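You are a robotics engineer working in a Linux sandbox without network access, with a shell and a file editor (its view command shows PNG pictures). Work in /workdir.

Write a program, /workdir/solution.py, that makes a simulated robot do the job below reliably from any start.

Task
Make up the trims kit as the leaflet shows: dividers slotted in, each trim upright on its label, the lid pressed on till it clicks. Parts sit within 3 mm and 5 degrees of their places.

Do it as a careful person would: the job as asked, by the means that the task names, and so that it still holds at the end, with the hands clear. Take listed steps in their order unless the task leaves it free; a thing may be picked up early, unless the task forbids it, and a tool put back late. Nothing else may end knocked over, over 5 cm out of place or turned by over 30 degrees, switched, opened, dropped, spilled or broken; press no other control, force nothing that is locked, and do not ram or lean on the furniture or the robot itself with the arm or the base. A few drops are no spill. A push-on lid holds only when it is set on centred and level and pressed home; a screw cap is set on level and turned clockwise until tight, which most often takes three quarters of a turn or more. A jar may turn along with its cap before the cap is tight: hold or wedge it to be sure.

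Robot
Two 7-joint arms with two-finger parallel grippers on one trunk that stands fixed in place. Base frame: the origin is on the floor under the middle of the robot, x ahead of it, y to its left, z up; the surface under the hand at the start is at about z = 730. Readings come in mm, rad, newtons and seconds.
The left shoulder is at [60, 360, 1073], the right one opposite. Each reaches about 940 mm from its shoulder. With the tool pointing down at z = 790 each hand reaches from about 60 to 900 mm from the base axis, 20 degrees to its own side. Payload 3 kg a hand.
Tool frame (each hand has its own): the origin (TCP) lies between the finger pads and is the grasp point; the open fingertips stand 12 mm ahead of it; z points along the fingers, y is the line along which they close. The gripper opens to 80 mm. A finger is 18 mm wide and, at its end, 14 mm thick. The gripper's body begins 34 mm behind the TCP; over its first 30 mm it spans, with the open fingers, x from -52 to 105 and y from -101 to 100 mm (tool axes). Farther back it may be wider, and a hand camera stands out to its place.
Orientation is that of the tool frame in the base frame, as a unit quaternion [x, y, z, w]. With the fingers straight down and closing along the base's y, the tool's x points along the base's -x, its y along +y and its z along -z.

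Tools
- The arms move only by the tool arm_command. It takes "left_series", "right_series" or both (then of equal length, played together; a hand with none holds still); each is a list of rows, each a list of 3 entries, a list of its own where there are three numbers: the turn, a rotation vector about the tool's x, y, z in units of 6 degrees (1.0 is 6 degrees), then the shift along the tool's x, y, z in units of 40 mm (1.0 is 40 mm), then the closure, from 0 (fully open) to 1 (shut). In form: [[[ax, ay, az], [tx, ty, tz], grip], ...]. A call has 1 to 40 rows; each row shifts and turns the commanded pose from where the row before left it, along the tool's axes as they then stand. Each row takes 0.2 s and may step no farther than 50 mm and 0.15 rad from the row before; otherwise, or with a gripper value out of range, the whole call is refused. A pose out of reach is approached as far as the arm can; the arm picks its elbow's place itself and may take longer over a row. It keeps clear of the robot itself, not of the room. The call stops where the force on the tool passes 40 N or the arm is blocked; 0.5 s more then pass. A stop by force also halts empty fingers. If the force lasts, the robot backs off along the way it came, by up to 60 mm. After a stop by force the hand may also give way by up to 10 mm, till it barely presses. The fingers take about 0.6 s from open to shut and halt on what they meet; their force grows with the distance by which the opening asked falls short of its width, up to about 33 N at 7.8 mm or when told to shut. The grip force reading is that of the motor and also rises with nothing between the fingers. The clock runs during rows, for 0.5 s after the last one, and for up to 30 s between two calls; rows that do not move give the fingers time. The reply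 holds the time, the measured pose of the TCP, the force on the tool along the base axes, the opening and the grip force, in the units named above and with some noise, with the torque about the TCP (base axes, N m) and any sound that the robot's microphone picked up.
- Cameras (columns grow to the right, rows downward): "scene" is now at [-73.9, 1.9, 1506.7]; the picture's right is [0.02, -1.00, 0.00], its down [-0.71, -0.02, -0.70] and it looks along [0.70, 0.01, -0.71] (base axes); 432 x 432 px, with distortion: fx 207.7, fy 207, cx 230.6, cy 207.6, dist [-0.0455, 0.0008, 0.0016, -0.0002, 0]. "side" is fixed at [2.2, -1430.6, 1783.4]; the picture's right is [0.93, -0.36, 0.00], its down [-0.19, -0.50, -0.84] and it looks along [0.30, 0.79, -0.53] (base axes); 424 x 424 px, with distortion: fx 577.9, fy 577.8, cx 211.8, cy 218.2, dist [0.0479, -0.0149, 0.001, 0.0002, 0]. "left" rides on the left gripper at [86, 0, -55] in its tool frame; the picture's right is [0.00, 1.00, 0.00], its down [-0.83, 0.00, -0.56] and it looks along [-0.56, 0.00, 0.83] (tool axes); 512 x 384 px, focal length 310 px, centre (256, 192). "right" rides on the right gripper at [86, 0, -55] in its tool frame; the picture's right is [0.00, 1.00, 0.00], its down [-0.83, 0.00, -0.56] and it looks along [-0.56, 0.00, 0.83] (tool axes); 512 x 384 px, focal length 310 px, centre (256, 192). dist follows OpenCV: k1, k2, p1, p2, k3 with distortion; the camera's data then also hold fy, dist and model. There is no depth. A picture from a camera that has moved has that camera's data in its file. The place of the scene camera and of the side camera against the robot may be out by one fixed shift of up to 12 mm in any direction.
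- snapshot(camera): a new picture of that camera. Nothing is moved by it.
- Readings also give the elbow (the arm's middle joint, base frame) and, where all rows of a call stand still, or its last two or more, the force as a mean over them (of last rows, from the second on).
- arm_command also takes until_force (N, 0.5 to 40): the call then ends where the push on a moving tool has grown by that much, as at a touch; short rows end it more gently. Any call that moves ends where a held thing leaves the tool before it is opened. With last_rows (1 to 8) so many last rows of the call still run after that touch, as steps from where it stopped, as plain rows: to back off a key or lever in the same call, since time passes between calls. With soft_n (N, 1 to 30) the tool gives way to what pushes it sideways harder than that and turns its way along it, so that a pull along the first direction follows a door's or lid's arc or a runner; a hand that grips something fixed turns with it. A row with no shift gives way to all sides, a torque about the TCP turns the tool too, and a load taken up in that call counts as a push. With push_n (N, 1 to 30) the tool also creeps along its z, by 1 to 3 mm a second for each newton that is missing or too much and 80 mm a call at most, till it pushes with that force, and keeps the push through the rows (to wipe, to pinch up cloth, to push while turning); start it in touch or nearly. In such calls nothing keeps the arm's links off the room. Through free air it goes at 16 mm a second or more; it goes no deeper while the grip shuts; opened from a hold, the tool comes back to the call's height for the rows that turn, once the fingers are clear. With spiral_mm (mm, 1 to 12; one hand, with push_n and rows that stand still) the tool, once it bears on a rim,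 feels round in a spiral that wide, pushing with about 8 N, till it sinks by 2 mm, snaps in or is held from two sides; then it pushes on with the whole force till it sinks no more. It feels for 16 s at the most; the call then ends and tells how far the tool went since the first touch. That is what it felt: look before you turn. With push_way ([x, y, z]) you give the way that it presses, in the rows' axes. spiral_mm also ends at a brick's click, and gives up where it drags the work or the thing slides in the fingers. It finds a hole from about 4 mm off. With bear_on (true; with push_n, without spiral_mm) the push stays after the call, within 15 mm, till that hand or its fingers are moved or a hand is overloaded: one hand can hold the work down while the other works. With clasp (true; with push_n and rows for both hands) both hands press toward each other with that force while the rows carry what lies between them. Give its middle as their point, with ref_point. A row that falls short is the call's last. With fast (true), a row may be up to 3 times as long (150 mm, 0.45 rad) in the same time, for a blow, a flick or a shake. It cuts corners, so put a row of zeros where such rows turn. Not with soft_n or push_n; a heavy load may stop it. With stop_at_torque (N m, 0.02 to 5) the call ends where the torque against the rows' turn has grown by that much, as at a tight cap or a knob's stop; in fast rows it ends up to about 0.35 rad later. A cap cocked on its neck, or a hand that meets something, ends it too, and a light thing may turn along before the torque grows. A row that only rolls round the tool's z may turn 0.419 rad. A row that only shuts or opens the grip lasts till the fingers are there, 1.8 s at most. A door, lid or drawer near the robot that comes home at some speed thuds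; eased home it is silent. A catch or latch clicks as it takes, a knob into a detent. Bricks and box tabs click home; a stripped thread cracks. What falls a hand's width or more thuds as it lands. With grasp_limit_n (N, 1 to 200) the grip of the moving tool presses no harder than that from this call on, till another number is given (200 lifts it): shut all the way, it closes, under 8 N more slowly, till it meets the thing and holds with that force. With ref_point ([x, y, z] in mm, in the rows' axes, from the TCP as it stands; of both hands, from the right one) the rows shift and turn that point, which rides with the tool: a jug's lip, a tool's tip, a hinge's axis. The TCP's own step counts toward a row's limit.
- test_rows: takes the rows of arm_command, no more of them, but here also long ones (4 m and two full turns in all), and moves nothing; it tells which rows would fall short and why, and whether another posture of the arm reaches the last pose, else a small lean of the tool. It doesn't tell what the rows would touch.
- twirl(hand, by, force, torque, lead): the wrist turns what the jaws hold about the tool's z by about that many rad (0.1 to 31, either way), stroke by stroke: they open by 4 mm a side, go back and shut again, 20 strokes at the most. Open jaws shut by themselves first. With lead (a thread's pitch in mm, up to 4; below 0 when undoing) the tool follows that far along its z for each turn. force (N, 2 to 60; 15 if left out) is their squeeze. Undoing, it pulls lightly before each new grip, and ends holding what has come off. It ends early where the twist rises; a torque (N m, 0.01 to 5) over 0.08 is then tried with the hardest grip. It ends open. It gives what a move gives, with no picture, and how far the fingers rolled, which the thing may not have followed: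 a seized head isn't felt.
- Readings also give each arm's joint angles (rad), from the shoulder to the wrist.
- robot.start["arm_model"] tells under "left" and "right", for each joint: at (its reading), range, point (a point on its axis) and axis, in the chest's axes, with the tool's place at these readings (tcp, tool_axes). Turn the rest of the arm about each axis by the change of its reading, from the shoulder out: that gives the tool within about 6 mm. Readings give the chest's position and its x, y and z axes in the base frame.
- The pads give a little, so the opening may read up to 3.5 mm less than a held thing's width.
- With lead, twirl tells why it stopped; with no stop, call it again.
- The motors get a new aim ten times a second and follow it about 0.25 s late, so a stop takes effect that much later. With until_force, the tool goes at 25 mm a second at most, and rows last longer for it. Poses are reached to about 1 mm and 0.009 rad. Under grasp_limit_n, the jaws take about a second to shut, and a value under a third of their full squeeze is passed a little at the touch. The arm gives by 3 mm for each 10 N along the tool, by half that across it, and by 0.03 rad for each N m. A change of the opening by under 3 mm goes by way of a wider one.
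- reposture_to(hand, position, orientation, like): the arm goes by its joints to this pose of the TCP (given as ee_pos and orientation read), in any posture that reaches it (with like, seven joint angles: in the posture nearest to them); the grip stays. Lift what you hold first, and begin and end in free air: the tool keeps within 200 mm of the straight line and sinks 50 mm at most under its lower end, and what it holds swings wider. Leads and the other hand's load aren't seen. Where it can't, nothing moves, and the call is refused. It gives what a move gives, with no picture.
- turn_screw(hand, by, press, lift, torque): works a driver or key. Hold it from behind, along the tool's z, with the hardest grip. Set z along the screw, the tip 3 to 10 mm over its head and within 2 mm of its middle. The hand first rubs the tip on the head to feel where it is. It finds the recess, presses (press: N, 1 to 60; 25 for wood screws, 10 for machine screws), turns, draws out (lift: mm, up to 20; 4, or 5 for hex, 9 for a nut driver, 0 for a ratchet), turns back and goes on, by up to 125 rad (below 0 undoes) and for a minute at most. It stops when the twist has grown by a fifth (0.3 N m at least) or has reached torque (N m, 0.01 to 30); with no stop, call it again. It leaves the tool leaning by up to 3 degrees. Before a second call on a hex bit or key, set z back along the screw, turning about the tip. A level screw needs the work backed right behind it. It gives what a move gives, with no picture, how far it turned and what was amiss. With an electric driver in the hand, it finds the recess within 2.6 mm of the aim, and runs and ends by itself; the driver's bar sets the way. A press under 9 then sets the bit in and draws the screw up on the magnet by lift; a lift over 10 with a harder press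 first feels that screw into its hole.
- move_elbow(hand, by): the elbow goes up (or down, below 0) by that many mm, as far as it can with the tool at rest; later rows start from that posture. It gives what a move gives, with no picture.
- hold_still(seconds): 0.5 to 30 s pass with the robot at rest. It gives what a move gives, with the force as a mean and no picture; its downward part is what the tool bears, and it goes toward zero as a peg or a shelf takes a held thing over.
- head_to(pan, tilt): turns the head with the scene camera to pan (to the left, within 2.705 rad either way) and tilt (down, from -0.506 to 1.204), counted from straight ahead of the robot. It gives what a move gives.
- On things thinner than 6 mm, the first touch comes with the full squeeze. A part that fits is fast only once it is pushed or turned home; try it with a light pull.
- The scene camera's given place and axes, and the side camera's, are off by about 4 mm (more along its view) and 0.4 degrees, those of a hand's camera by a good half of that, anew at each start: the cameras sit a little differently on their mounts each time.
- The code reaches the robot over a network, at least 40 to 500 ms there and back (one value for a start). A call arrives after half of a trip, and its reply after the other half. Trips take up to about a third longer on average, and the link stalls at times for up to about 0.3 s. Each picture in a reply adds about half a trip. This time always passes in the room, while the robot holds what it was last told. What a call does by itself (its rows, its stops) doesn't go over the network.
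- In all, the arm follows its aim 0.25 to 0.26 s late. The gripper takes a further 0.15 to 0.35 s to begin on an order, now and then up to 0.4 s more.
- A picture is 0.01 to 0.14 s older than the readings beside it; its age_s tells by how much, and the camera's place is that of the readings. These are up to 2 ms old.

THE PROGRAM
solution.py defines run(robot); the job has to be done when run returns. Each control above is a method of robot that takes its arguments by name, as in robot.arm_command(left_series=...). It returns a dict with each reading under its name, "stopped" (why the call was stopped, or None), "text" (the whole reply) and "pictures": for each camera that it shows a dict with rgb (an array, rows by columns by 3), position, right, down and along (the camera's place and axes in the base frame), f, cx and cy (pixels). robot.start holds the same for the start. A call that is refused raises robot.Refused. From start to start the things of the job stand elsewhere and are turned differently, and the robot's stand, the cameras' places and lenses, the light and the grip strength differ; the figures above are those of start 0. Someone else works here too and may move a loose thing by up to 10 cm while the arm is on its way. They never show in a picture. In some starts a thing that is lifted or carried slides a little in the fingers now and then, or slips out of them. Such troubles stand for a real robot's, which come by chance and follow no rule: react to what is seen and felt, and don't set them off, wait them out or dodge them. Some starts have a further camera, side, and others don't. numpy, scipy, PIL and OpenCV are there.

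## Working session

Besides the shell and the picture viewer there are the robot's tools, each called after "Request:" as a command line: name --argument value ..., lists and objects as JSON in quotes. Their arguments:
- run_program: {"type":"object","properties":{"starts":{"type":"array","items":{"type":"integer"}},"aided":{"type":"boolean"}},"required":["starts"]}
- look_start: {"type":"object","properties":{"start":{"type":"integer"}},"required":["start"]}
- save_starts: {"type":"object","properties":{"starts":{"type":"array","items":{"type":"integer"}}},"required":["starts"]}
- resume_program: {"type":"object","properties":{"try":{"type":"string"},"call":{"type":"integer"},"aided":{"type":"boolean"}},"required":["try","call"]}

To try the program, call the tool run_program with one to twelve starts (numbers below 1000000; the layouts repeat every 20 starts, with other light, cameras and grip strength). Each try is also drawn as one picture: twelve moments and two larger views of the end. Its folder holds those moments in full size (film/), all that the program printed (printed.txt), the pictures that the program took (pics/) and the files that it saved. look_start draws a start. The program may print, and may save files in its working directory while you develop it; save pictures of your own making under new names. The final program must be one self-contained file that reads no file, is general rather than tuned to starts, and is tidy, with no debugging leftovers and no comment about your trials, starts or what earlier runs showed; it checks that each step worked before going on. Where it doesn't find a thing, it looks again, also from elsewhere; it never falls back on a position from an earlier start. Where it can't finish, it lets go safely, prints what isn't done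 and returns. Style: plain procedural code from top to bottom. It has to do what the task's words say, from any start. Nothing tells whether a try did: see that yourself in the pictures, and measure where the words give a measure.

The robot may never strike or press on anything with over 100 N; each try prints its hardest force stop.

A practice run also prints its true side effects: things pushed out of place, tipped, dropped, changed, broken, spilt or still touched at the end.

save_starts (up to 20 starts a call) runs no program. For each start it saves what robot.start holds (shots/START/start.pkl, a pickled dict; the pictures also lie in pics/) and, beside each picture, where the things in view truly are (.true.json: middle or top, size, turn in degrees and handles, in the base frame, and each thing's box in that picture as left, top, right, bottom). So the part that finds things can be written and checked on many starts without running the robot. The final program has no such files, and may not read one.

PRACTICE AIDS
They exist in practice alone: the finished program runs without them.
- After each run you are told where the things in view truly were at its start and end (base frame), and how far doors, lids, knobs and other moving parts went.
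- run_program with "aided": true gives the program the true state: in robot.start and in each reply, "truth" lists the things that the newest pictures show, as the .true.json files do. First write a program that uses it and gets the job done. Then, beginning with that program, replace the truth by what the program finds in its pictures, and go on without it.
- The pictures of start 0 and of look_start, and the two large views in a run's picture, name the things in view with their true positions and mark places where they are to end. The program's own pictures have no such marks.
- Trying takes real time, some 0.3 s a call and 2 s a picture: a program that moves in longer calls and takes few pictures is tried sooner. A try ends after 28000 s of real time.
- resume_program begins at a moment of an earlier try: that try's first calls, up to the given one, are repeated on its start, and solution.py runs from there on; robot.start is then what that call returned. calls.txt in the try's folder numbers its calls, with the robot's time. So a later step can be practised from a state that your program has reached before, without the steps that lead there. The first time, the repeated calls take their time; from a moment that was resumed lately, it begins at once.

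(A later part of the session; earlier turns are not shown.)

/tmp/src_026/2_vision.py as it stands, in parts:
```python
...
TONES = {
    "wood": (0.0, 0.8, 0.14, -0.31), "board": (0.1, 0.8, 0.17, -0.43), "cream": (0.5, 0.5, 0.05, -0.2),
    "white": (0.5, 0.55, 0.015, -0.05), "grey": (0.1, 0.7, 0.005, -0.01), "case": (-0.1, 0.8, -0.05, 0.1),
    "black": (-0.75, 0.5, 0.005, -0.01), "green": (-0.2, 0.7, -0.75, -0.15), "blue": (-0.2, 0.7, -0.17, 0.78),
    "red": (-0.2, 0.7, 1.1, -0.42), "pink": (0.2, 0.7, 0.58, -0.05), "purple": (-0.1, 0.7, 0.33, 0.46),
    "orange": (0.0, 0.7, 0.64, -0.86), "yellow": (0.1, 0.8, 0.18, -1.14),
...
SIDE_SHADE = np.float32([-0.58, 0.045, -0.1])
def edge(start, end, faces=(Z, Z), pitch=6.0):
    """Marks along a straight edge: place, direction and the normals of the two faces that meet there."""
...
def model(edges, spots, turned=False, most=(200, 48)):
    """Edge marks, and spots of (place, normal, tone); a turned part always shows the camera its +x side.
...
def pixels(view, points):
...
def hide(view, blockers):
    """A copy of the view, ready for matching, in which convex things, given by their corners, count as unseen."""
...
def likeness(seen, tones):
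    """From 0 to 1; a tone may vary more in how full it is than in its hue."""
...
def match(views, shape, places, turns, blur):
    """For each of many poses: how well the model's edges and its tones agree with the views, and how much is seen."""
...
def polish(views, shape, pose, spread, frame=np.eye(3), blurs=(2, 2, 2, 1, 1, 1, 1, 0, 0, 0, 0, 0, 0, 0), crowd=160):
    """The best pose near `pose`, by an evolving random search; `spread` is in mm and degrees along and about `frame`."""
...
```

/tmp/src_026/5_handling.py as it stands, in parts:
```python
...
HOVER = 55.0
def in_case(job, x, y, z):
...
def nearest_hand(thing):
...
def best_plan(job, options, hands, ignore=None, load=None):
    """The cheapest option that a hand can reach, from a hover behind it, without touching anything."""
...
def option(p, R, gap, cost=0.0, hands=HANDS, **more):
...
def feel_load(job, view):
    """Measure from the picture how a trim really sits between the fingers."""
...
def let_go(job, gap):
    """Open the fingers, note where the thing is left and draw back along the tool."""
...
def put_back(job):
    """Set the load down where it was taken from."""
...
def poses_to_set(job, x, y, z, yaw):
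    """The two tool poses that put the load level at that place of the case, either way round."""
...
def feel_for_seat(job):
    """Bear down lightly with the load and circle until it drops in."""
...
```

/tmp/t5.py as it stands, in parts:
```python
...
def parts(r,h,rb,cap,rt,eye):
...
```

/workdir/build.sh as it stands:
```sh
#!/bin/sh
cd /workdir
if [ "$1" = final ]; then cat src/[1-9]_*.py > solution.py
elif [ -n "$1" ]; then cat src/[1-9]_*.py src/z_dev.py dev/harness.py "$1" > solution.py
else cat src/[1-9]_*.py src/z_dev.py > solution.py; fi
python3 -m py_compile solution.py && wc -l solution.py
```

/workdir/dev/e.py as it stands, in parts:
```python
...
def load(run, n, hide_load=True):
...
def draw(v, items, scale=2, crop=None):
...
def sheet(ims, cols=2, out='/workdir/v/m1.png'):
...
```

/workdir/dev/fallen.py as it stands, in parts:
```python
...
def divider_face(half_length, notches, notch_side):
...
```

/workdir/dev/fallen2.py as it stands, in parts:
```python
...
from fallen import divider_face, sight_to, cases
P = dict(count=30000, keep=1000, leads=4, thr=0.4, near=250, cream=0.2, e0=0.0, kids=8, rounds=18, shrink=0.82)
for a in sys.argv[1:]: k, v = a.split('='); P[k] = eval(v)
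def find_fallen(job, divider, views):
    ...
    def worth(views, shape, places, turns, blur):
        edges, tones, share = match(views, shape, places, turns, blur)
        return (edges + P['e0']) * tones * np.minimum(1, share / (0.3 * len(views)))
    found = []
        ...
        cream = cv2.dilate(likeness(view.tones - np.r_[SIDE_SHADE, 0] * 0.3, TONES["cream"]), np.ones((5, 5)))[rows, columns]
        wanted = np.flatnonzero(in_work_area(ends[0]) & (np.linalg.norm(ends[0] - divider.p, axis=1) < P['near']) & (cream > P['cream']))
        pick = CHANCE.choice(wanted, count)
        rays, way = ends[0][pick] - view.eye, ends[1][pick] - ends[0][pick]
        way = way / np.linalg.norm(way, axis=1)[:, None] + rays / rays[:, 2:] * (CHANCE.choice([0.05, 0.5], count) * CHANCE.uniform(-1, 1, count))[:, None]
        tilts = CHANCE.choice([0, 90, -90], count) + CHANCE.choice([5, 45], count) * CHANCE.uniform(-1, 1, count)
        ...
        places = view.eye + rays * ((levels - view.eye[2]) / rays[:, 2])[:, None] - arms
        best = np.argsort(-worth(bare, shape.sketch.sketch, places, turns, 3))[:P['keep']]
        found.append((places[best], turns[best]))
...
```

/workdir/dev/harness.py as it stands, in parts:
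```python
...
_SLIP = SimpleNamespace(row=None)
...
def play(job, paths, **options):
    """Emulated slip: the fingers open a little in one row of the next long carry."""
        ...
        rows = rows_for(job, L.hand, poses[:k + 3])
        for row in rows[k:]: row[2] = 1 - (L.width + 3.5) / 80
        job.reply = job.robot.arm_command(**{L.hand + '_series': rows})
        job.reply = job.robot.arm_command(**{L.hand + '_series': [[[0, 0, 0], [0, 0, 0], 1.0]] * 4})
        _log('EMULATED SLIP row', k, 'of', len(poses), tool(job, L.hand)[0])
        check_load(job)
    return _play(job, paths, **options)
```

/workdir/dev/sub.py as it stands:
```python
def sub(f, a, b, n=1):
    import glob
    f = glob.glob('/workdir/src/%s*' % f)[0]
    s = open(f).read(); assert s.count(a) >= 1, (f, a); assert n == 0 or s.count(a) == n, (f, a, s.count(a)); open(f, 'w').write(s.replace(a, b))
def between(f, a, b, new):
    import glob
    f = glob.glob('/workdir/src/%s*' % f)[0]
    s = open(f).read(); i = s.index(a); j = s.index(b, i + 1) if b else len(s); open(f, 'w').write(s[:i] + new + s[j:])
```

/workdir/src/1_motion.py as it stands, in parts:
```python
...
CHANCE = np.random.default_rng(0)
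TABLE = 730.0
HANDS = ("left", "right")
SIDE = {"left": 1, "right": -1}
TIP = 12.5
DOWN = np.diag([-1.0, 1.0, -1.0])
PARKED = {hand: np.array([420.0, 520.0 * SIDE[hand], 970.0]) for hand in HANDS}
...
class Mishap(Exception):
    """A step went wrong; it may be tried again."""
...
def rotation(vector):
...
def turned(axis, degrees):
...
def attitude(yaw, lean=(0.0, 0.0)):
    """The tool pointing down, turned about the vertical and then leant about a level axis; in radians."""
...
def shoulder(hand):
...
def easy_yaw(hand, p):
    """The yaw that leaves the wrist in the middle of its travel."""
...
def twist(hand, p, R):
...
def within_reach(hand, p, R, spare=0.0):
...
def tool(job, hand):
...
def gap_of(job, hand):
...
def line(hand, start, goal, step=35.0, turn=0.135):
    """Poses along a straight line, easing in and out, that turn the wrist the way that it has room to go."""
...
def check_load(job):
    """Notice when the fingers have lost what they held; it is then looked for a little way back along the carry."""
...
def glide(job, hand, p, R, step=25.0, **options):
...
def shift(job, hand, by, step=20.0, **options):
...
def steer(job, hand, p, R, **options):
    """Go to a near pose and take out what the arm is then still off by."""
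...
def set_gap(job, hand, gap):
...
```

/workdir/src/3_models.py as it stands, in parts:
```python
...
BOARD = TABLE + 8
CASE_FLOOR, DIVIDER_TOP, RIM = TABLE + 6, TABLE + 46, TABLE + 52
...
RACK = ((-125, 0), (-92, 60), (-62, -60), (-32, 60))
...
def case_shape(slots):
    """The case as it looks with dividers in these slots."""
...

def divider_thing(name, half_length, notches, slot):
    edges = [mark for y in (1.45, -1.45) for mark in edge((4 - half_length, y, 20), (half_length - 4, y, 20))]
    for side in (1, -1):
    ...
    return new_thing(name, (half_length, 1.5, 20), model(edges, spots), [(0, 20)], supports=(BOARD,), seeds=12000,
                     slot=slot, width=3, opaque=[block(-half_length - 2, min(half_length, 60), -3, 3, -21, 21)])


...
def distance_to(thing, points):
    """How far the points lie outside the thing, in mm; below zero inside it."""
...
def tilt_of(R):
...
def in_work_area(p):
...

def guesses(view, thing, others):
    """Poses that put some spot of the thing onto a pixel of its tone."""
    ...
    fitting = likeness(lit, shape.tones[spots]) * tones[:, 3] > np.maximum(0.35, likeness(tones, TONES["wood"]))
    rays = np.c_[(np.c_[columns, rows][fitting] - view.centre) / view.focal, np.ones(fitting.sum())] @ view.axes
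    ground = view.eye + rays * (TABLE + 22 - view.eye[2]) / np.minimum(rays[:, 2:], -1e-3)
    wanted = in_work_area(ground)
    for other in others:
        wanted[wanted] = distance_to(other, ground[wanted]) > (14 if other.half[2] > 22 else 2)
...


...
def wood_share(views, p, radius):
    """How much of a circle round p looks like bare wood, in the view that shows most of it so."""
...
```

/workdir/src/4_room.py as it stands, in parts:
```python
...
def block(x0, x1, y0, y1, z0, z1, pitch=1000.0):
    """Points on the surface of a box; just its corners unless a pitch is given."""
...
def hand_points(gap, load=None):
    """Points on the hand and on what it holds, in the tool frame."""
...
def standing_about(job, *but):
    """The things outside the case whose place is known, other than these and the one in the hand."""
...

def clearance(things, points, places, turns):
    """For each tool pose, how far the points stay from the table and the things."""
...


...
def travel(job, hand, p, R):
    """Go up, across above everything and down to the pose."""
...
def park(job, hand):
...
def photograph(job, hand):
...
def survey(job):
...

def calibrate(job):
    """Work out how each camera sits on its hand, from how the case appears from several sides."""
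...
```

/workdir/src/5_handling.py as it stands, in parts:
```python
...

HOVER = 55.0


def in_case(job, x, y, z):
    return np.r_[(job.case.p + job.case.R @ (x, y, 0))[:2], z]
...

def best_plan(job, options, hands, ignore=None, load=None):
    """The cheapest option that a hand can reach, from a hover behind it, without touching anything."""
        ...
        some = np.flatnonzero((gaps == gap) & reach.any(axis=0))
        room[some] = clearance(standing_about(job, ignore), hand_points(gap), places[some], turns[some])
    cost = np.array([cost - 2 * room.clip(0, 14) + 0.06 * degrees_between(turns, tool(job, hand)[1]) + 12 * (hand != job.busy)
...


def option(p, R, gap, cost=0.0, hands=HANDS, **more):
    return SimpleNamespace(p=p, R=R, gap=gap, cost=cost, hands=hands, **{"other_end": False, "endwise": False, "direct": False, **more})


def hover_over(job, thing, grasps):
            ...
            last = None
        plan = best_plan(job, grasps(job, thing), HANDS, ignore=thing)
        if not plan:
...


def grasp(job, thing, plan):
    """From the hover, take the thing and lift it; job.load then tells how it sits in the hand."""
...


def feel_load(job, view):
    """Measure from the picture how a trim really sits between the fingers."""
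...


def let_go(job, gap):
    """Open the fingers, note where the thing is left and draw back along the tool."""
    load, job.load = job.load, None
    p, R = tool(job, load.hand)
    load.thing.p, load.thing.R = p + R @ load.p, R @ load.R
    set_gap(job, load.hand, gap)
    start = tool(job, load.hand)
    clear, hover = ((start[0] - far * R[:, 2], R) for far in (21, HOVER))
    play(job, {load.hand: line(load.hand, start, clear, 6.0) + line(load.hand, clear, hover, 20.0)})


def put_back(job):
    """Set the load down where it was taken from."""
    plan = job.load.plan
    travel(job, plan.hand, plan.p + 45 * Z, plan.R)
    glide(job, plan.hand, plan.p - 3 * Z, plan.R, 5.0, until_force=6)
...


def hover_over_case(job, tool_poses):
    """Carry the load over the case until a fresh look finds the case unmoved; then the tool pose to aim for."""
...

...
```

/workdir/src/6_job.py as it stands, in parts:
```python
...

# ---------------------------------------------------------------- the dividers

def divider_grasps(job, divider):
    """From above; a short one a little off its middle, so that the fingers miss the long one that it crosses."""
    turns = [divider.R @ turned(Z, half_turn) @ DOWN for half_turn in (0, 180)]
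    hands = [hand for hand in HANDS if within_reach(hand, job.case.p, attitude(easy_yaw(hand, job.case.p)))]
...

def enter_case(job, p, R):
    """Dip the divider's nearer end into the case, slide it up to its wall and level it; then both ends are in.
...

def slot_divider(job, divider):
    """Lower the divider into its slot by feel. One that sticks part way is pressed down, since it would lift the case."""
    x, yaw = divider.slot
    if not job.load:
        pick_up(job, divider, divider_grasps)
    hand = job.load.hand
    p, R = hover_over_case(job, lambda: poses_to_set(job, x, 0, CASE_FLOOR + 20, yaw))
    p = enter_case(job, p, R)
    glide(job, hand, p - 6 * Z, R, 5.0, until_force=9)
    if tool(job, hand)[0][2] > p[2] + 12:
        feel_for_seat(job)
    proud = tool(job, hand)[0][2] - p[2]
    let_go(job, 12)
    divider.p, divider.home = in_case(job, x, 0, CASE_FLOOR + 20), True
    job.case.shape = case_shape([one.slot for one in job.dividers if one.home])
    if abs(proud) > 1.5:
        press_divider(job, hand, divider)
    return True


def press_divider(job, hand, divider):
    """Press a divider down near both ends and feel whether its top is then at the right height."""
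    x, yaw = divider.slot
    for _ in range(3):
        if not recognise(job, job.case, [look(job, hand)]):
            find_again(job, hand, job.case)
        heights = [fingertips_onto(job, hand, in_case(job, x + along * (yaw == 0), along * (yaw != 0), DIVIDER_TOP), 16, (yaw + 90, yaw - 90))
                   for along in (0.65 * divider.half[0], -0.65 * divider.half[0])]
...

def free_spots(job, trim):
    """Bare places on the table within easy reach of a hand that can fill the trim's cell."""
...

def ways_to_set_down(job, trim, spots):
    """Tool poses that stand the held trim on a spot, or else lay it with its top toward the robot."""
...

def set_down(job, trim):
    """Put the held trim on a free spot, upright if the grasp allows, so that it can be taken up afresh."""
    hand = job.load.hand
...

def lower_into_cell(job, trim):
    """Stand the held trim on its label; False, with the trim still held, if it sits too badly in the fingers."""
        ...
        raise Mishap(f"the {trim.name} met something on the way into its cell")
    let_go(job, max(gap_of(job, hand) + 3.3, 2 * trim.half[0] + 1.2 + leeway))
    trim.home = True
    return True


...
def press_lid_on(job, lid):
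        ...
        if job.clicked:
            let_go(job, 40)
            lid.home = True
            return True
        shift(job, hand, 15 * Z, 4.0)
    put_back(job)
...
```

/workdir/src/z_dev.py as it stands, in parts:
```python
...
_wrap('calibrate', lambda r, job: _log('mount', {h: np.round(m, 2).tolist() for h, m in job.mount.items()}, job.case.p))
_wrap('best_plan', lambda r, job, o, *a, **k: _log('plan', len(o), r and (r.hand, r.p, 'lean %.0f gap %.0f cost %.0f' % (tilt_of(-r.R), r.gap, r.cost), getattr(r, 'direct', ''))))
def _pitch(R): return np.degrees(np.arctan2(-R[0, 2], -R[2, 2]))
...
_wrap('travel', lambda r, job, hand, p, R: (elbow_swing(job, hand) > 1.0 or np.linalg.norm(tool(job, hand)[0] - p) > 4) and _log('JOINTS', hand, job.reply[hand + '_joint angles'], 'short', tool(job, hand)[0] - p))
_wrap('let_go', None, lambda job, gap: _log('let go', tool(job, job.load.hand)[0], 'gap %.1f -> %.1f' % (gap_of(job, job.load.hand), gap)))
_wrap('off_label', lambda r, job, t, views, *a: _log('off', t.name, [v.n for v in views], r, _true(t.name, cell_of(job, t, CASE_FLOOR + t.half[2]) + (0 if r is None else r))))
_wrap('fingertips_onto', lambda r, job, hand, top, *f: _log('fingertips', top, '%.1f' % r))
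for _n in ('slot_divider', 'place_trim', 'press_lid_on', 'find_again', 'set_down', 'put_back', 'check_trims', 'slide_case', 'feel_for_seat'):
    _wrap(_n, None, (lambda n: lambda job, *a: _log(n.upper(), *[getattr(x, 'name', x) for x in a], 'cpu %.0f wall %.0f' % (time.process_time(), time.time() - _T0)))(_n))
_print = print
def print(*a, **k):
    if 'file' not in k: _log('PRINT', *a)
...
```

```bash
cd /workdir; python3 - <<'E'
s=open('dev/fallen2.py').read()
s=s.replace("        best = np.argsort(-worth(bare, shape.sketch.sketch, places, turns, 3))[:P['keep']]",
"""        near = np.linalg.norm(places - divider.p, axis=1) < P['near']
        places, turns = places[near][:30000], turns[near][:30000]
        best = np.argsort(-worth(bare, shape.sketch.sketch, places, turns, P.get('b1', 3)))[:P['keep']]""")
s=s.replace("< P['near']) & (cream", "< P['near'] + divider.half[0]) & (cream").replace("near=250","near=140, k2=3").replace("count=30000","count=50000").replace("[0.05, 0.5]","[0.05, 0.6]")
s=s.replace("return (edges + P['e0']) * tones *", "return (edges + P['e0']) * tones ** P.get('tp', 1) *")
open('dev/fallen2.py','w').write(s)
E
python3 dev/fallen2.py keep=600 rounds=16 & python3 dev/fallen2.py keep=600 rounds=16 tp=0.5; wait; python3 dev/fallen2.py keep=600 rounds=16 b1=2 k2=0 tp=0.5 & python3 dev/fallen2.py keep=600 rounds=16 tp=0.5 thr=0.55; wait
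```

```text
['keep=600', 'rounds=16', 'tp=0.5'] 1 222s 58:29 72@0 e1.12 t0.74 | 63:24 39@0 e0.81 t0.50 | 0:14 16@0 e0.61 t0.48 | 0:18 72@0 e0.90 t0.69 | 0:22 34@0 e0.91 t0.64 | 0:26 26@0 e0.89 t0.64 | 10:17 72@0 e0.96 t0.75 | 2:16 52@0 e0.81 t0.53 | 5:16 MISS e0.41 t0.54 | 5:20 61@0 e0.99 t0.65 | 6:18 72@0 e0.74 t0.67 | 8:14 5@0 e0.76 t0.47 | 8:22 68@0 e0.81 t0.69 | 8:26 49@0 e1.22 t0.67 | 9:16 72@0 e0.52 t0.47 | 9:20 72@0 e0.53 t0.74
['keep=600', 'rounds=16'] 2 223s 58:29 72@0 e1.12 t0.74 | 63:24 23@0 e0.81 t0.50 | 0:14 18@0 e0.61 t0.48 | 0:18 72@0 e0.90 t0.69 | 0:22 55@0 e0.91 t0.64 | 0:26 23@0 e0.89 t0.64 | 10:17 72@0 e0.96 t0.75 | 2:16 72@0 e0.81 t0.53 | 5:16 MISS e0.55 t0.52 | 5:20 50@0 e0.99 t0.65 | 6:18 72@0 e0.74 t0.67 | 8:14 7@0 e0.76 t0.47 | 8:22 71@0 e0.81 t0.69 | 8:26 37@0 e1.22 t0.67 | 9:16 MISS e0.49 t0.52 | 9:20 72@0 e0.53 t0.74
['keep=600', 'rounds=16', 'tp=0.5', 'thr=0.55'] 1 206s 58:29 72@0 e1.12 t0.74 | 63:24 31@0 e0.81 t0.50 | 0:14 11@0 e0.61 t0.48 | 0:18 72@0 e0.90 t0.69 | 0:22 51@0 e0.91 t0.64 | 0:26 30@0 e0.89 t0.64 | 10:17 72@0 e0.96 t0.75 | 2:16 58@0 e0.81 t0.53 | 5:16 MISS e0.41 t0.55 | 5:20 63@0 e0.99 t0.65 | 6:18 72@0 e0.74 t0.67 | 8:14 3@0 e0.76 t0.47 | 8:22 72@0 e0.81 t0.69 | 8:26 54@0 e1.22 t0.67 | 9:16 72@0 e0.52 t0.47 | 9:20 72@0 e0.53 t0.74
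['keep=600', 'rounds=16', 'b1=2', 'k2=0', 'tp=0.5'] 1 207s 58:29 72@0 e1.12 t0.74 | 63:24 36@0 e0.81 t0.50 | 0:14 25@0 e0.61 t0.48 | 0:18 72@0 e0.90 t0.69 | 0:22 72@0 e0.91 t0.64 | 0:26 49@0 e0.89 t0.64 | 10:17 72@0 e0.96 t0.75 | 2:16 69@0 e0.81 t0.53 | 5:16 MISS e0.41 t0.54 | 5:20 72@0 e0.99 t0.65 | 6:18 72@0 e0.74 t0.67 | 8:14 5@0 e0.76 t0.47 | 8:22 70@0 e0.81 t0.69 | 8:26 72@0 e1.22 t0.67 | 9:16 72@0 e0.52 t0.47 | 9:20 71@0 e0.53 t0.74
```

```bash
cd /workdir; cat > /tmp/dbg.py <<'E'
import sys; sys.path.insert(0, '/workdir/dev')
from e import *
from fallen import divider_face
run, n, i, p, yaw, tilt, slope = ('030_start5', 16, 1, (742, -280, 768), -131, 66, -26)
L = [load(run, n + k) for k in range(3)]; views = [v for _, v in L]; job = L[-1][0]
shape = divider_face(65, (0,), -1)
R = Rotation.from_euler('xyz', (tilt, slope, yaw), degrees=True).as_matrix()
f = polish(views, shape, (np.array(p, float), R), (2, 2, 2, 6, 4, 2), R)
print(Rotation.from_matrix(f.R).as_euler('xyz', degrees=True))
others = [job.dividers[0]] + job.dividers[2:]
bare = [hide(view, [one.p + block(*np.outer(one.half + 3, (-1, 1)).ravel()) @ one.R.T for one in others]) for view in views]
print([(o.p, o.R[:, 0]) for o in others])
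print(match(bare, shape, f.p[None], f.R[None], 2))
sheet([(draw(v, [(shape, f.p, f.R, (255, 0, 0))], 1) * (0.5 + 0.5 * v.tones[..., 3:])).astype(np.uint8) for v in bare], 2)
E
python3 /tmp/dbg.py
```

```text
[  66.4  -22.5 -130.4]
[(array([ 725.9, -208.5,  756. ]), array([ 0.,  1., -0.])), (array([ 724. , -567.4,  758. ]), array([0., 1., 0.])), (array([ 754. , -447.4,  758. ]), array([0., 1., 0.]))]
(array([0.8]), array([0.5]), array([1.3]))
```

View /workdir/v/m1.png

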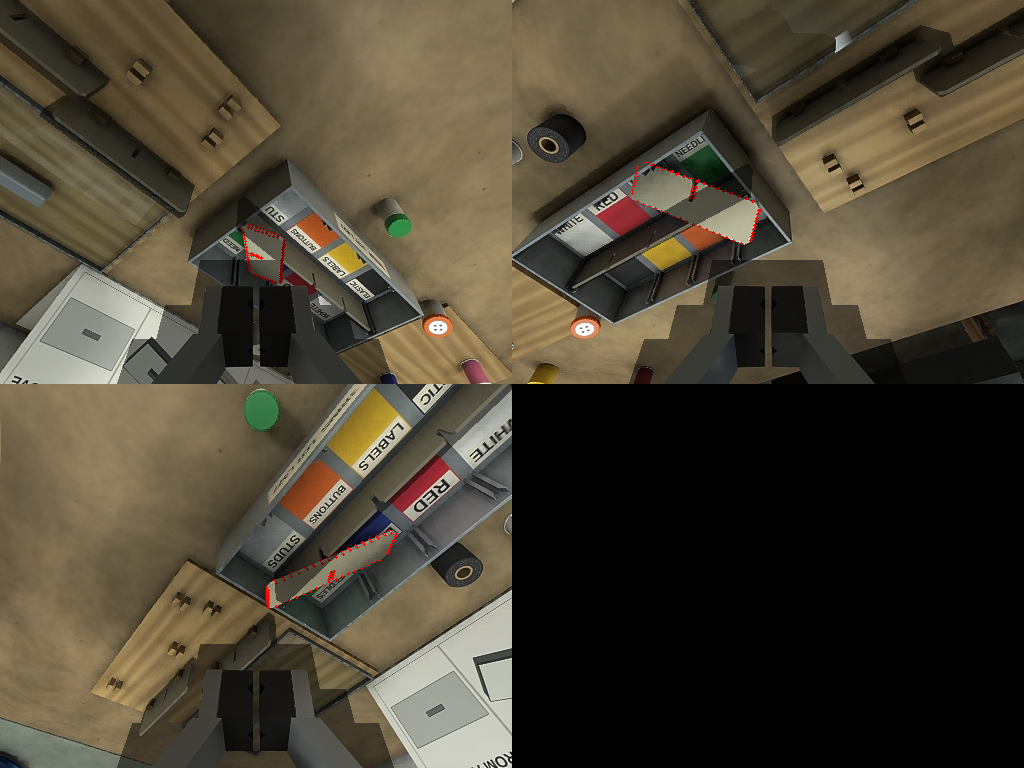

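```bash
cd /workdir; python3 - <<'E'
import sys; sys.path.insert(0,'dev')
from e import *
from fallen import sight_to
import glob
out=[]
for d in sorted(glob.glob('runs/02[689]_start*')):
    run=d.split('/')[-1]
    try: job,v=load(run,1)
    except Exception as e: continue
    P=np.c_[np.arange(150,420,2.),np.full(135,160.),np.full(135,730.)]
    u=pixels(v,P).astype(np.float32)
    s=cv2.remap(v.tones,u[None,:,0].copy(),u[None,:,1].copy(),cv2.INTER_LINEAR)[0]
    w=(likeness(s,TONES['wood'])>0.3)&(s[:,3]>0.9)
    out.append((run[4:],int(P[np.argmax(np.convolve(w,np.ones(5),'same')>4),0])))
print(out)
E
```

```text
[('start40', 282), ('start41', 296), ('start42', 298), ('start43', 298), ('start44', 280), ('start45', 348), ('start46', 282), ('start47', 286), ('start48', 280), ('start49', 298), ('start50', 282), ('start51', 280), ('start52', 298), ('start54', 296), ('start55', 286), ('start56', 284), ('start54', 296), ('start57', 284), ('start58', 296), ('start59', 298), ('start60', 282), ('start61', 296), ('start62', 298), ('start63', 298)]
```

```bash
cd /workdir; cp -r src /tmp/src_029; cat > /tmp/ed1.py <<'E'
import sys; sys.path.insert(0, '/workdir/dev')
from sub import *
# ---- models
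sub('3', '''def divider_thing(name, half_length, notches, slot):
    edges = [mark''', '''def divider_sides(half_length, notches, notched_edge):
    """A divider as it looks from any side, for when it has been dropped."""
    edges, spots = [], []
    for face in (Y, -Y):
        for side in (1, -1):
            corner = 1.5 * face + side * np.array([half_length, 0, 20])
            edges += edge(corner - side * 4 * X, corner - side * (2 * half_length - 4) * X, (face, side * Z), half_length / 9)
            edges += edge(corner - side * 4 * Z, corner - side * 36 * Z, (face, side * X), 3.5)
            edges += [mark for x in notches for mark in
                      edge(*(1.5 * face + (x + 1.8 * side, 0, z * notched_edge) for z in (2, 16)), (face, face), 3)]
        spots += [(1.5 * face + (x, 0, z), face, "cream") for x in np.linspace(6 - half_length, half_length - 6, 10) for z in (-14, 0, 14)]
    return model(edges, spots)


def divider_thing(name, half_length, notches, slot):
    """`notches` are those in its top edge; a divider with none has one from below."""
    sides = divider_sides(half_length, notches or (0,), 1 if notches else -1)
    edges = [mark''')
sub('3', '''                     slot=slot, width=3, opaque=[block(-half_length - 2, min(half_length, 60), -3, 3, -21, 21)])''',
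'''                     slot=slot, sides=sides, width=3, opaque=[block(-half_length - 2, min(half_length, 60), -3, 3, -21, 21)])''')
sub('3', '''def guesses(view, thing, others):''', '''def sighted(view, columns, rows):
    """Where the sight lines through these pixels come down among the things on the table."""
    rays = np.c_[(np.c_[columns, rows] - view.centre) / view.focal, np.ones(len(rows))] @ view.axes
    return view.eye + rays * (TABLE + 22 - view.eye[2]) / np.minimum(rays[:, 2:], -1e-3)


def guesses(view, thing, others):''')
sub('3', '''    rays = np.c_[(np.c_[columns, rows][fitting] - view.centre) / view.focal, np.ones(fitting.sum())] @ view.axes
    ground = view.eye + rays * (TABLE + 22 - view.eye[2]) / np.minimum(rays[:, 2:], -1e-3)
    wanted = in_work_area(ground)
''', '''    ground = sighted(view, columns[fitting], rows[fitting])
    rays, wanted = ground - view.eye, in_work_area(ground)
''')
open('/workdir/src/3_models.py', 'a').write('''

def tumbles(view, divider, reach, count=30000):
    """Poses of a dropped divider, within reach of its last place, that lay a long side along some edge in the view."""
    field = view.edges[2] / 4096
    creamy = cv2.dilate(likeness(view.tones[..., :3] - 0.3 * SIDE_SHADE, TONES["cream"]), np.ones((5, 5))) > 0.2
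    rows, columns = np.nonzero(creamy & (np.hypot(field[..., 0], field[..., 1]) > 0.4))
    normal = np.arctan2(field[rows, columns, 1], field[rows, columns, 0]) / 2
    here, onward = (sighted(view, columns - step * np.sin(normal), rows + step * np.cos(normal)) for step in (0, 3))
    wanted = np.flatnonzero(in_work_area(here) & (np.linalg.norm(here - divider.p, axis=1) < reach + divider.half[0]))
    pick = CHANCE.choice(wanted, count if len(wanted) else 0)

    def any_of(*spans):
        return CHANCE.choice(spans, (len(pick), 1)) * CHANCE.uniform(-1, 1, (len(pick), 1))

    rays, ways = here[pick] - view.eye, onward[pick] - here[pick]
    ways = ways / np.linalg.norm(ways, axis=1)[:, None] + any_of(0.05, 0.6, 0.6) * rays / rays[:, 2:]
    slopes, yaws = np.arctan2(ways[:, 2], np.hypot(ways[:, 0], ways[:, 1])), np.arctan2(ways[:, 1], ways[:, 0])
    turns = Rotation.from_euler("xyz", np.c_[any_of(0.3, 2.2, 2.2, 2.2), -slopes, yaws]).as_matrix()
    arms = any_of(divider.half[0]) * turns[..., 0] + 20 * turns[..., 2]
    levels = CHANCE.choice([TABLE, BOARD, BOARD, DIVIDER_TOP - 4], len(pick)) + np.abs(turns[:, 2]) @ divider.half + arms[:, 2]
    places = view.eye + rays * ((levels - view.eye[2]) / rays[:, 2])[:, None] - arms
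    near = np.linalg.norm(places - divider.p, axis=1) < reach
    return places[near], turns[near]


def search_dropped(views, divider, others, reach, brood=8):
    """The best fit of a divider that may lie anyhow: many guesses improve side by side, and the worse ones fall away."""
    bare = [hide(view, [one.p + block(*np.outer(one.half + 3, (-1, 1)).ravel()) @ one.R.T for one in others]) for view in views]

    def worth(shape, places, turns):
        edges, tones, share = match(bare, shape, places, turns, 2)
        return edges * np.sqrt(tones) * np.minimum(1, share / 0.9)

    crowd = [guess for guess in (tumbles(view, divider, reach) for view in bare) if len(guess[0])]
    if not crowd:
        return None
    best = np.argsort(-np.concatenate([worth(divider.sides.sketch.sketch, *guess) for guess in crowd]))[:2000]
    places, turns = (np.concatenate(column)[best] for column in zip(*crowd))
    for stage in range(16):
        spread = np.r_[12, 5, 5, 0.25, 6 / divider.half[0], 6 / divider.half[0]] * 0.93 ** stage
        steps = CHANCE.normal(0, spread, (len(places), brood, 6)) * CHANCE.integers(2, size=(len(places), brood, 6))
        steps[:, 0] = 0
        places = (places[:, None] + steps[..., :3] @ turns.transpose(0, 2, 1)).reshape(-1, 3)
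        turns = turns.repeat(brood, axis=0) @ rotation(steps[..., 3:].reshape(-1, 3))
        worths = worth(divider.sides if stage > 7 else divider.sides.sketch.sketch, places, turns).reshape(-1, brood)
        best = (brood * np.arange(len(worths)) + worths.argmax(axis=1))[np.argsort(-worths.max(axis=1))[:int(0.82 * len(worths)) + 1]]
        places, turns = places[best], turns[best]
    leads = [i for i in range(len(places)) if (np.linalg.norm(places[:i] - places[i], axis=1) > 12).all()][:4]
    return max((polish(views, divider.sides, (places[i], turns[i] @ turned(X, flip)), (3, 2, 2, 6, 2, 2), turns[i])
                for i in leads for flip in (0, 180)), key=lambda fit: fit.edges * np.sqrt(fit.tones))
''')
# ---- room
sub('4', '''def clearance(things, points''', '''def in_parts(job):
    """The things about, with the hollow case, the lid and the racks' posts as their parts."""
    boxes = [(job.case, (0, 0, -23), (125, 69, 3)), (job.lid, (0, 0, -8), (127.5, 71.5, 6)), (job.lid, (0, 0, 0), (30, 8, 14))]
    boxes += [(job.case, *wall) for side in (1, -1) for wall in (((0, 67 * side, 0), (125, 2.5, 26)), ((123 * side, 0, 0), (2.5, 69, 26)))]
    boxes += [(job.case, (one.slot[0], 0, 0), (2.5, 65, 20) if one.slot[1] else (121, 2.5, 20)) for one in job.dividers if one.home]
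    boxes += [(board, (x, y + side * span, 10), (8.5, 6, 6))
              for board in job.boards for (x, y), span in zip(RACK, (90, 40, 40, 40)) for side in (1, -1)]
    return standing_about(job, job.case, job.lid) + [
        SimpleNamespace(p=thing.p + thing.R @ middle, R=thing.R, half=np.array(half), shape=thing.shape)
        for thing, middle, half in boxes if thing.p is not None]


def clearance(things, points''')
sub('4', '''def calibrate(job):''', '''def find_dropped(job, divider):
    """Find a dropped divider in views from three sides: round its last place, then round the likeliest find on the whole table."""
    others = [one for one in job.dividers if one.p is not None and not one.lost]
    for far_and_wide in (False, True):
        if far_and_wide or divider.p is None:
            divider.p = job.case.p
            divider.p = getattr(search_dropped(survey(job), divider, others, 900), "p", divider.p)
        views = [view for wrist in (0, 100, -100) for view in look_at(job, nearest_hand(divider), divider.p, 300, wrist, 30)]
        for reach in (120, 200):
            fit = search_dropped(views, divider, others, reach)
            if fit and fit.edges > 0.5 and fit.tones > 0.3 and fit.share > 0.7:
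                divider.p, divider.R = fit.p, fit.R
                recognise(job, job.case, views)
                return
    raise Mishap(f"the {divider.name} is nowhere to be seen")


def calibrate(job):''')
# ---- handling
sub('5', 'def best_plan(job, options, hands, ignore=None, load=None):', 'def best_plan(job, options, hands, obstacles):')
sub('5', 'clearance(standing_about(job, ignore), hand_points(gap)', 'clearance(obstacles, hand_points(gap)')
sub('5', 'HANDS, ignore=thing)', 'HANDS, standing_about(job, thing))')
sub('5', '''**{"other_end": False, "endwise": False, "direct": False, **more})''', '''**{**USUAL, **more})''')
sub('5', '''HOVER = 55.0
''', '''HOVER = 55.0
# A grasp may turn a trim over, span a thing's height, feel on for what the thing lies on, and lead straight into the case.
USUAL = dict(other_end=False, endwise=False, sink=0.0, direct=False)
''')
between('5', 'def grasp(job, thing, plan):', 'def feel_load', '''def close_on(job, thing, plan):
    """From the hover, close the fingers on the thing; the result tells how it sits in the hand."""
    hand, back = plan.hand, -HOVER * plan.R[:, 2]
    width = 2 * thing.half[2] if plan.endwise else thing.width
    set_gap(job, hand, plan.gap)
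    glide(job, hand, plan.p + 0.65 * back, plan.R)
    if not steer(job, hand, plan.p, plan.R, until_force=4) and np.linalg.norm(tool(job, hand)[0] - plan.p) > 2.5:
        shift(job, hand, back)
        raise Mishap(f"the fingers met something on the way to the {thing.name}")
    if plan.sink:
        shift(job, hand, plan.sink * plan.R[:, 2], 1.5, until_force=3)
    set_gap(job, hand, 0)
    if not max(0.5 * width, width - 4.5) < gap_of(job, hand) < width + 2:
        set_gap(job, hand, plan.gap)
        shift(job, hand, back)
        raise Mishap(f"the fingers did not close on the {thing.name}")
    p, R = tool(job, hand)
    held = R.T @ thing.R @ turned(X, 180 * plan.other_end)
    if not plan.endwise:
        held = turned(Y, np.degrees(np.arctan2(-held[0, 2], -held[2, 2]))) @ DOWN @ turned(Z, 180 * (held[1, 1] < 0))
    return SimpleNamespace(hand=hand, thing=thing, p=R.T @ (thing.p - p) * (1, 0, 1), R=held, width=width, plan=plan)


def grasp(job, thing, plan):
    job.load = close_on(job, thing, plan)
    shift(job, plan.hand, 12 * Z, 4.0)


''')
between('5', 'def let_go(job, gap):', 'def put_back', '''def let_go(job, gap):
    """Ease off any push, open the fingers, note where the thing is left and draw back along the tool."""
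    load, job.load = job.load, None
    p, R = tool(job, load.hand)
    load.thing.p, load.thing.R = p + R @ load.p, R @ load.R
    push = job.reply[load.hand + "_force"][2]
    if push > 8:
        shift(job, load.hand, 0.25 * push * Z, 3.0, until_force=40)
    set_gap(job, load.hand, gap)
    start = tool(job, load.hand)
    clear, hover = ((start[0] - far * R[:, 2], R) for far in (21, HOVER))
    play(job, {load.hand: line(load.hand, start, clear, 6.0) + line(load.hand, clear, hover, 20.0)})


''')
sub('5', '''def hover_over_case(job, tool_poses):''', '''def free_spots(job, hands):
    """Bare places on the table within easy reach of one of these hands, each with what speaks against it."""
    spots = np.array([(x, y, TABLE + 10) for x in range(370, 700, 30) for y in range(-390, 421, 30)])
    room = np.min([distance_to(other, spots) for other in standing_about(job)], axis=0)
    easy = np.any([np.linalg.norm((spots - shoulder(hand))[:, :2], axis=1) < 680 for hand in hands], axis=0)
    cost = 0.1 * np.linalg.norm(spots - job.case.p, axis=1) + 0.03 * np.linalg.norm(spots - tool(job, job.load.hand)[0], axis=1) - room.clip(0, 90)
    ranked = [(spots[i], cost[i]) for i in np.argsort(cost) if easy[i] and room[i] > 35]
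    return [(spot, cost) for spot, cost in ranked[:70] if min(wood_share(job.survey, spot, radius) for radius in (15, 45)) > 0.75]


def set_down(job, ways, takers):
    """Put the load on a free spot in one of those ways, so that one of the takers can take it up afresh."""
    hand, thing = job.load.hand, job.load.thing
    shift(job, hand, 40 * Z)
    feel_load(job, photograph(job, hand))
    spots = [one for one in free_spots(job, takers) if within_reach(hand, one[0], attitude(easy_yaw(hand, one[0])), 30)]
    for _ in range(4):
        plan = best_plan(job, ways(job, thing, spots[:12]), [hand], standing_about(job))
        if not plan:
            break
        travel(job, hand, plan.p + 60 * Z, plan.R)
        view = photograph(job, hand)
        feel_load(job, view)
        if wood_share([prepare(job, view)], plan.spot, 28 if thing.shape.turned else 55) > 0.7:
            glide(job, hand, plan.p + 12 * Z, plan.R)
            glide(job, hand, plan.p - 5 * Z, plan.R, 2.5, until_force=2.5)
            return let_go(job, plan.gap)
        spots = [one for one in spots if np.linalg.norm(one[0] - plan.spot) > 70]
    put_back(job)
    raise Mishap(f"there is no room to set the {thing.name} down")


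def hover_over_case(job, tool_poses):''')
between('6', 'def free_spots(job, trim):', 'def ways_to_set_down', '')
between('6', 'def set_down(job, trim):', 'def lower_into_cell', '')
sub('6', '            set_down(job, trim)\n', '            set_down(job, ways_to_set_down, hands_for_cell(job, trim))\n')
sub('6', '''    let_go(job, max(gap_of(job, hand) + 3.3, 2 * trim.half[0] + 1.2 + leeway))
    trim.home = True
''', '''    trim.home = True
    let_go(job, max(gap_of(job, hand) + 3.3, 2 * trim.half[0] + 1.2 + leeway))
''')
sub('6', '''            let_go(job, 40)
            lid.home = True
            return True''', '''            lid.home = True
            let_go(job, 40)
            return True''')
sub('6', '''    if not job.load:
        pick_up(job, lid, lid_grasps)''', '''    if lid.home:
        return True
    if not job.load:
        pick_up(job, lid, lid_grasps)''')
# ---- dividers
between('6', 'def divider_grasps(job, divider):', 'def enter_case', '''def hands_for_slots(job):
    return [hand for hand in HANDS if within_reach(hand, job.case.p, attitude(easy_yaw(hand, job.case.p)))]


def divider_grasps(job, divider):
    """From above; a short one a little off its middle, so that the fingers miss the long one that it crosses."""
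    turns = [divider.R @ turned(Z, half_turn) @ DOWN for half_turn in (0, 180)]
    along = 13.5 if divider.slot[1] else 0
    return [option(divider.p + 15 * Z + along * R[:, 0], R, gap, 18 - gap, hands_for_slots(job)) for R in turns for gap in (17.0, 11.0)]


def other_hand(hand):
    return HANDS[1 - HANDS.index(hand)]


def dropped_grasps(job, divider):
    """Pinches on a long edge and spans across the height; best are those that lead on to the slot or to the other hand."""
    takers, end = hands_for_slots(job), divider.half[0] - 13
    givers = [other_hand(hand) for hand in takers]
    options = []
    for along in np.r_[13.5, 26, np.arange(end, 35, -13)] * [[1], [-1]]:
        for quarter in range(4):
            for half_turn in (0, 180):
                for roll in range(-30, 31, 10):
                    R = divider.R @ turned(X, 90 * quarter) @ turned(Z, half_turn) @ DOWN @ turned(X, roll)
                    for x in along if R[2, 2] < -0.6 else ():
                        middle, cost = divider.p + x * divider.R[:, 0], abs(roll) + 0.3 * tilt_of(-R)
                        if quarter % 2:
                            p = middle - (TIP + 1.5 - 20 * abs(np.sin(np.radians(roll)))) * R[:, 2]
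                            for gap in 40 * np.cos(np.radians(roll)) + np.array([14, 8]):
                                options.append(option(p, R, gap, cost + 200 + 0.3 * abs(x) - gap, endwise=True, sink=7.0, onward=None))
                                if 50 < abs(x) < 75 and abs(roll) <= 10:
                                    options.append(option(p, R, gap, cost + 120 - gap, givers, endwise=True, sink=7.0, onward=hand_over))
                            continue
                        for out, gap in ((15, 17.0), (15, 11.0), (22, 17.0), (22, 11.0)):
                            p = middle + (1 - quarter) * 15 * divider.R[:, 2] - (out - 15) * R[:, 2]
                            gap += (32.5 - out) * np.tan(np.radians(abs(roll))) // 2 * 2
                            options.append(option(p, R, gap, cost + 200 + 0.3 * abs(x) + 2 * out - gap, onward=None))
                            if quarter == 0 and abs(x) < 0.62 * divider.half[0]:
                                options.append(option(p, R, gap, cost + 0.5 * abs(x) + 2 * out - gap, takers, direct=True, onward=None))
    return options


def ways_to_lay_flat(job, divider, spots):
    """Tool poses that lay the held divider on a spot, or stand it there so aslant that it falls flat."""
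    load = job.load
    points, options = hand_points(gap_of(job, load.hand), load), []
    for yaw in range(0, 360, 30):
        R = turned(Z, yaw) @ DOWN @ turned(X, 0 if load.plan.endwise else 26)
        span = np.outer(np.linspace(-1, 1, 9), R @ load.R[:, 0] * divider.half[0])
        for spot, cost in spots:
            room = min(distance_to(other, spot + span).min() for other in standing_about(job))
            if room > 40 and (spot + span)[:, 0].min() > 335:
                p = np.r_[(spot - R @ load.p)[:2], TABLE + 3 - (points @ R[2]).min()]
                options.append(option(p, R, load.width + 20, cost - min(room, 80), spot=spot))
    return options


def hand_over(job, divider):
    """Hold the spanned divider aslant in front of the robot, for the other hand to take it by its top edge."""
    giver, taker = job.load.hand, other_hand(job.load.hand)
    turns = [turned(X, -45 * SIDE[taker]) @ turned(Z, half_turn) @ job.load.R.T for half_turn in (0, 180)]
    R = min(turns, key=lambda R: R[2, 2])
    travel(job, giver, MEETING - R @ job.load.p, R)
    p, R = tool(job, giver)
    divider.p, divider.R = p + R @ job.load.p, R @ job.load.R
    beyond = (divider.p - p) @ divider.R[:, 0]
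    plan = option(divider.p + divider.R @ (np.sign(beyond) * max(80 - abs(beyond), 14), 0, 15), divider.R @ DOWN, 20.0, hand=taker)
    if abs(twist(taker, plan.p, plan.R)) > np.pi / 2:
        plan.R = plan.R @ turned(Z, 180)
    try:
        glide(job, taker, plan.p - 2 * HOVER * plan.R[:, 2], plan.R, 40.0)
        taken = close_on(job, divider, plan)
    except Mishap:
        glide(job, taker, PARKED[taker], DOWN, 40.0)
        raise
    taken.plan = job.load.plan
    let_go(job, 60)
    job.load = taken
    park(job, giver)
    job.busy = taker


def retrieve(job, divider):
    """One move with a dropped divider; True once a hand holds it by its top edge, or it has fallen into its slot."""
    find_dropped(job, divider)
    slot = job.case.R @ turned(Z, divider.slot[1])
    if np.linalg.norm((divider.p - in_case(job, divider.slot[0], 0, 0))[:2]) < 4 and abs(divider.R[:, 1] @ slot[:, 1]) > 0.995:
        return divider.R[2, 2] > 0.9
    plan = best_plan(job, dropped_grasps(job, divider), HANDS, in_parts(job))
    if not plan:
        raise Mishap(f"no hand can get at the {divider.name}")
    travel(job, plan.hand, plan.p - HOVER * plan.R[:, 2], plan.R)
    grasp(job, divider, plan)
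    if plan.onward:
        plan.onward(job, divider)
    elif not plan.direct:
        set_down(job, ways_to_lay_flat, [other_hand(hand) for hand in hands_for_slots(job)])
    return bool(job.load)


''')
between('6', 'def slot_divider(job, divider):', 'def press_divider', '''def slot_divider(job, divider):
    """Lower the divider into its slot by feel. One that sticks part way is pressed down, since it would lift the case."""
    x, yaw = divider.slot
    if not job.load and not divider.home:
        if not divider.lost:
            pick_up(job, divider, divider_grasps)
        elif not retrieve(job, divider):
            return False
    seated = False
    if job.load:
        hand = job.load.hand
        p, R = hover_over_case(job, lambda: poses_to_set(job, x, 0, CASE_FLOOR + 20, yaw))
        p = enter_case(job, p, R)
        glide(job, hand, p - 6 * Z, R, 5.0, until_force=9)
        if tool(job, hand)[0][2] > p[2] + 12:
            feel_for_seat(job)
        seated = abs(tool(job, hand)[0][2] - p[2]) < 1.5
    divider.home, divider.lost = True, False
    job.case.shape = case_shape([one.slot for one in job.dividers if one.home])
    if job.load:
        let_go(job, 12)
    if not seated:
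        press_divider(job, divider)
    return True


''')
sub('6', '''def press_divider(job, hand, divider):''', '''def press_divider(job, divider):''')
sub('6', '''    x, yaw = divider.slot
    for _ in range(3):
        if not recognise(job, job.case, [look(job, hand)]):''', '''    x, yaw = divider.slot
    hand = job.busy if job.busy in hands_for_slots(job) else nearest_hand(job.case)
    for _ in range(3):
        if not recognise(job, job.case, [look(job, hand)]):''')
sub('6', '''# ---------------------------------------------------------------- the dividers
''', '''# ---------------------------------------------------------------- the dividers

MEETING = np.array([540.0, 0.0, 900.0])

''')
sub('z', "for _n in ('slot_divider',", "for _n in ('retrieve', 'hand_over', 'slot_divider',")
sub('z', "*[getattr(x, 'name', x) for x in a]", "*[getattr(x, 'name', '') for x in a]")
sub('z', "'gap %.1f -> %.1f' % (gap_of(job, job.load.hand), gap)))", "'gap %.1f -> %.1f' % (gap_of(job, job.load.hand), gap), job.reply[job.load.hand + '_force']))")
sub('z', "_print = print\n", """_wrap('search_dropped', lambda f, views, d, *a: _log('dropped', [v.n for v in views][:3], a[1], f and (f.p, 'e%.2f t%.2f s%.2f tilt %.0f' % (f.edges, f.tones, f.share, tilt_of(f.R)), _true(d.name, f.p))))
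_print = print
""")
sub('z', "getattr(r, 'direct', ''))))", "'direct' * r.direct, 'endwise' * r.endwise, 'onward' * bool(getattr(r, 'onward', 0)))))")
E
python3 /tmp/ed1.py
python3 - <<'E'
s=open('/workdir/dev/harness.py').read()
s=s.replace("for row in rows[k:]: row[2] = 1 - (L.width + 3.5) / 80","for row in rows[k:]: row[2] = 1 - (L.width + 6) / 80")
s=s.replace("        job.reply = job.robot.arm_command(**{L.hand + '_series': [[[0, 0, 0], [0, 0, 0], 1.0]] * 4})","        job.reply = job.robot.arm_command(**{L.hand + '_series': [[[0, 0, 0], [0, 0, 0], 1 - (L.width + 9) / 80]] * 2})\n        job.reply = job.robot.arm_command(**{L.hand + '_series': [[[0, 0, 0], [0, 0, 0], 1.0]] * 4})")
s=s.replace("        check_load(job)\n    return _play","        check_load(job)\n        raise Mishap('emulated slip failed')\n    return _play")
open('/workdir/dev/harness.py','w').write(s)
E
cat > dev/x9.py <<'E'
def run(robot):
    job = new_job(robot)
    rng = np.random.default_rng(int(abs(robot.start['left_force'][0] * 1000 + robot.start['left_ee_pos'][0] * 10)))
    take_stock(job)
    for i, d in enumerate(job.dividers):
        _SLIP.row = int(rng.integers(4, 14))
        if not persist(job, slot_divider, d):
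            _log('FAILED', i)
            break
    withdraw(job)
E
./build.sh dev/x9.py
```

```text
1850 solution.py
```

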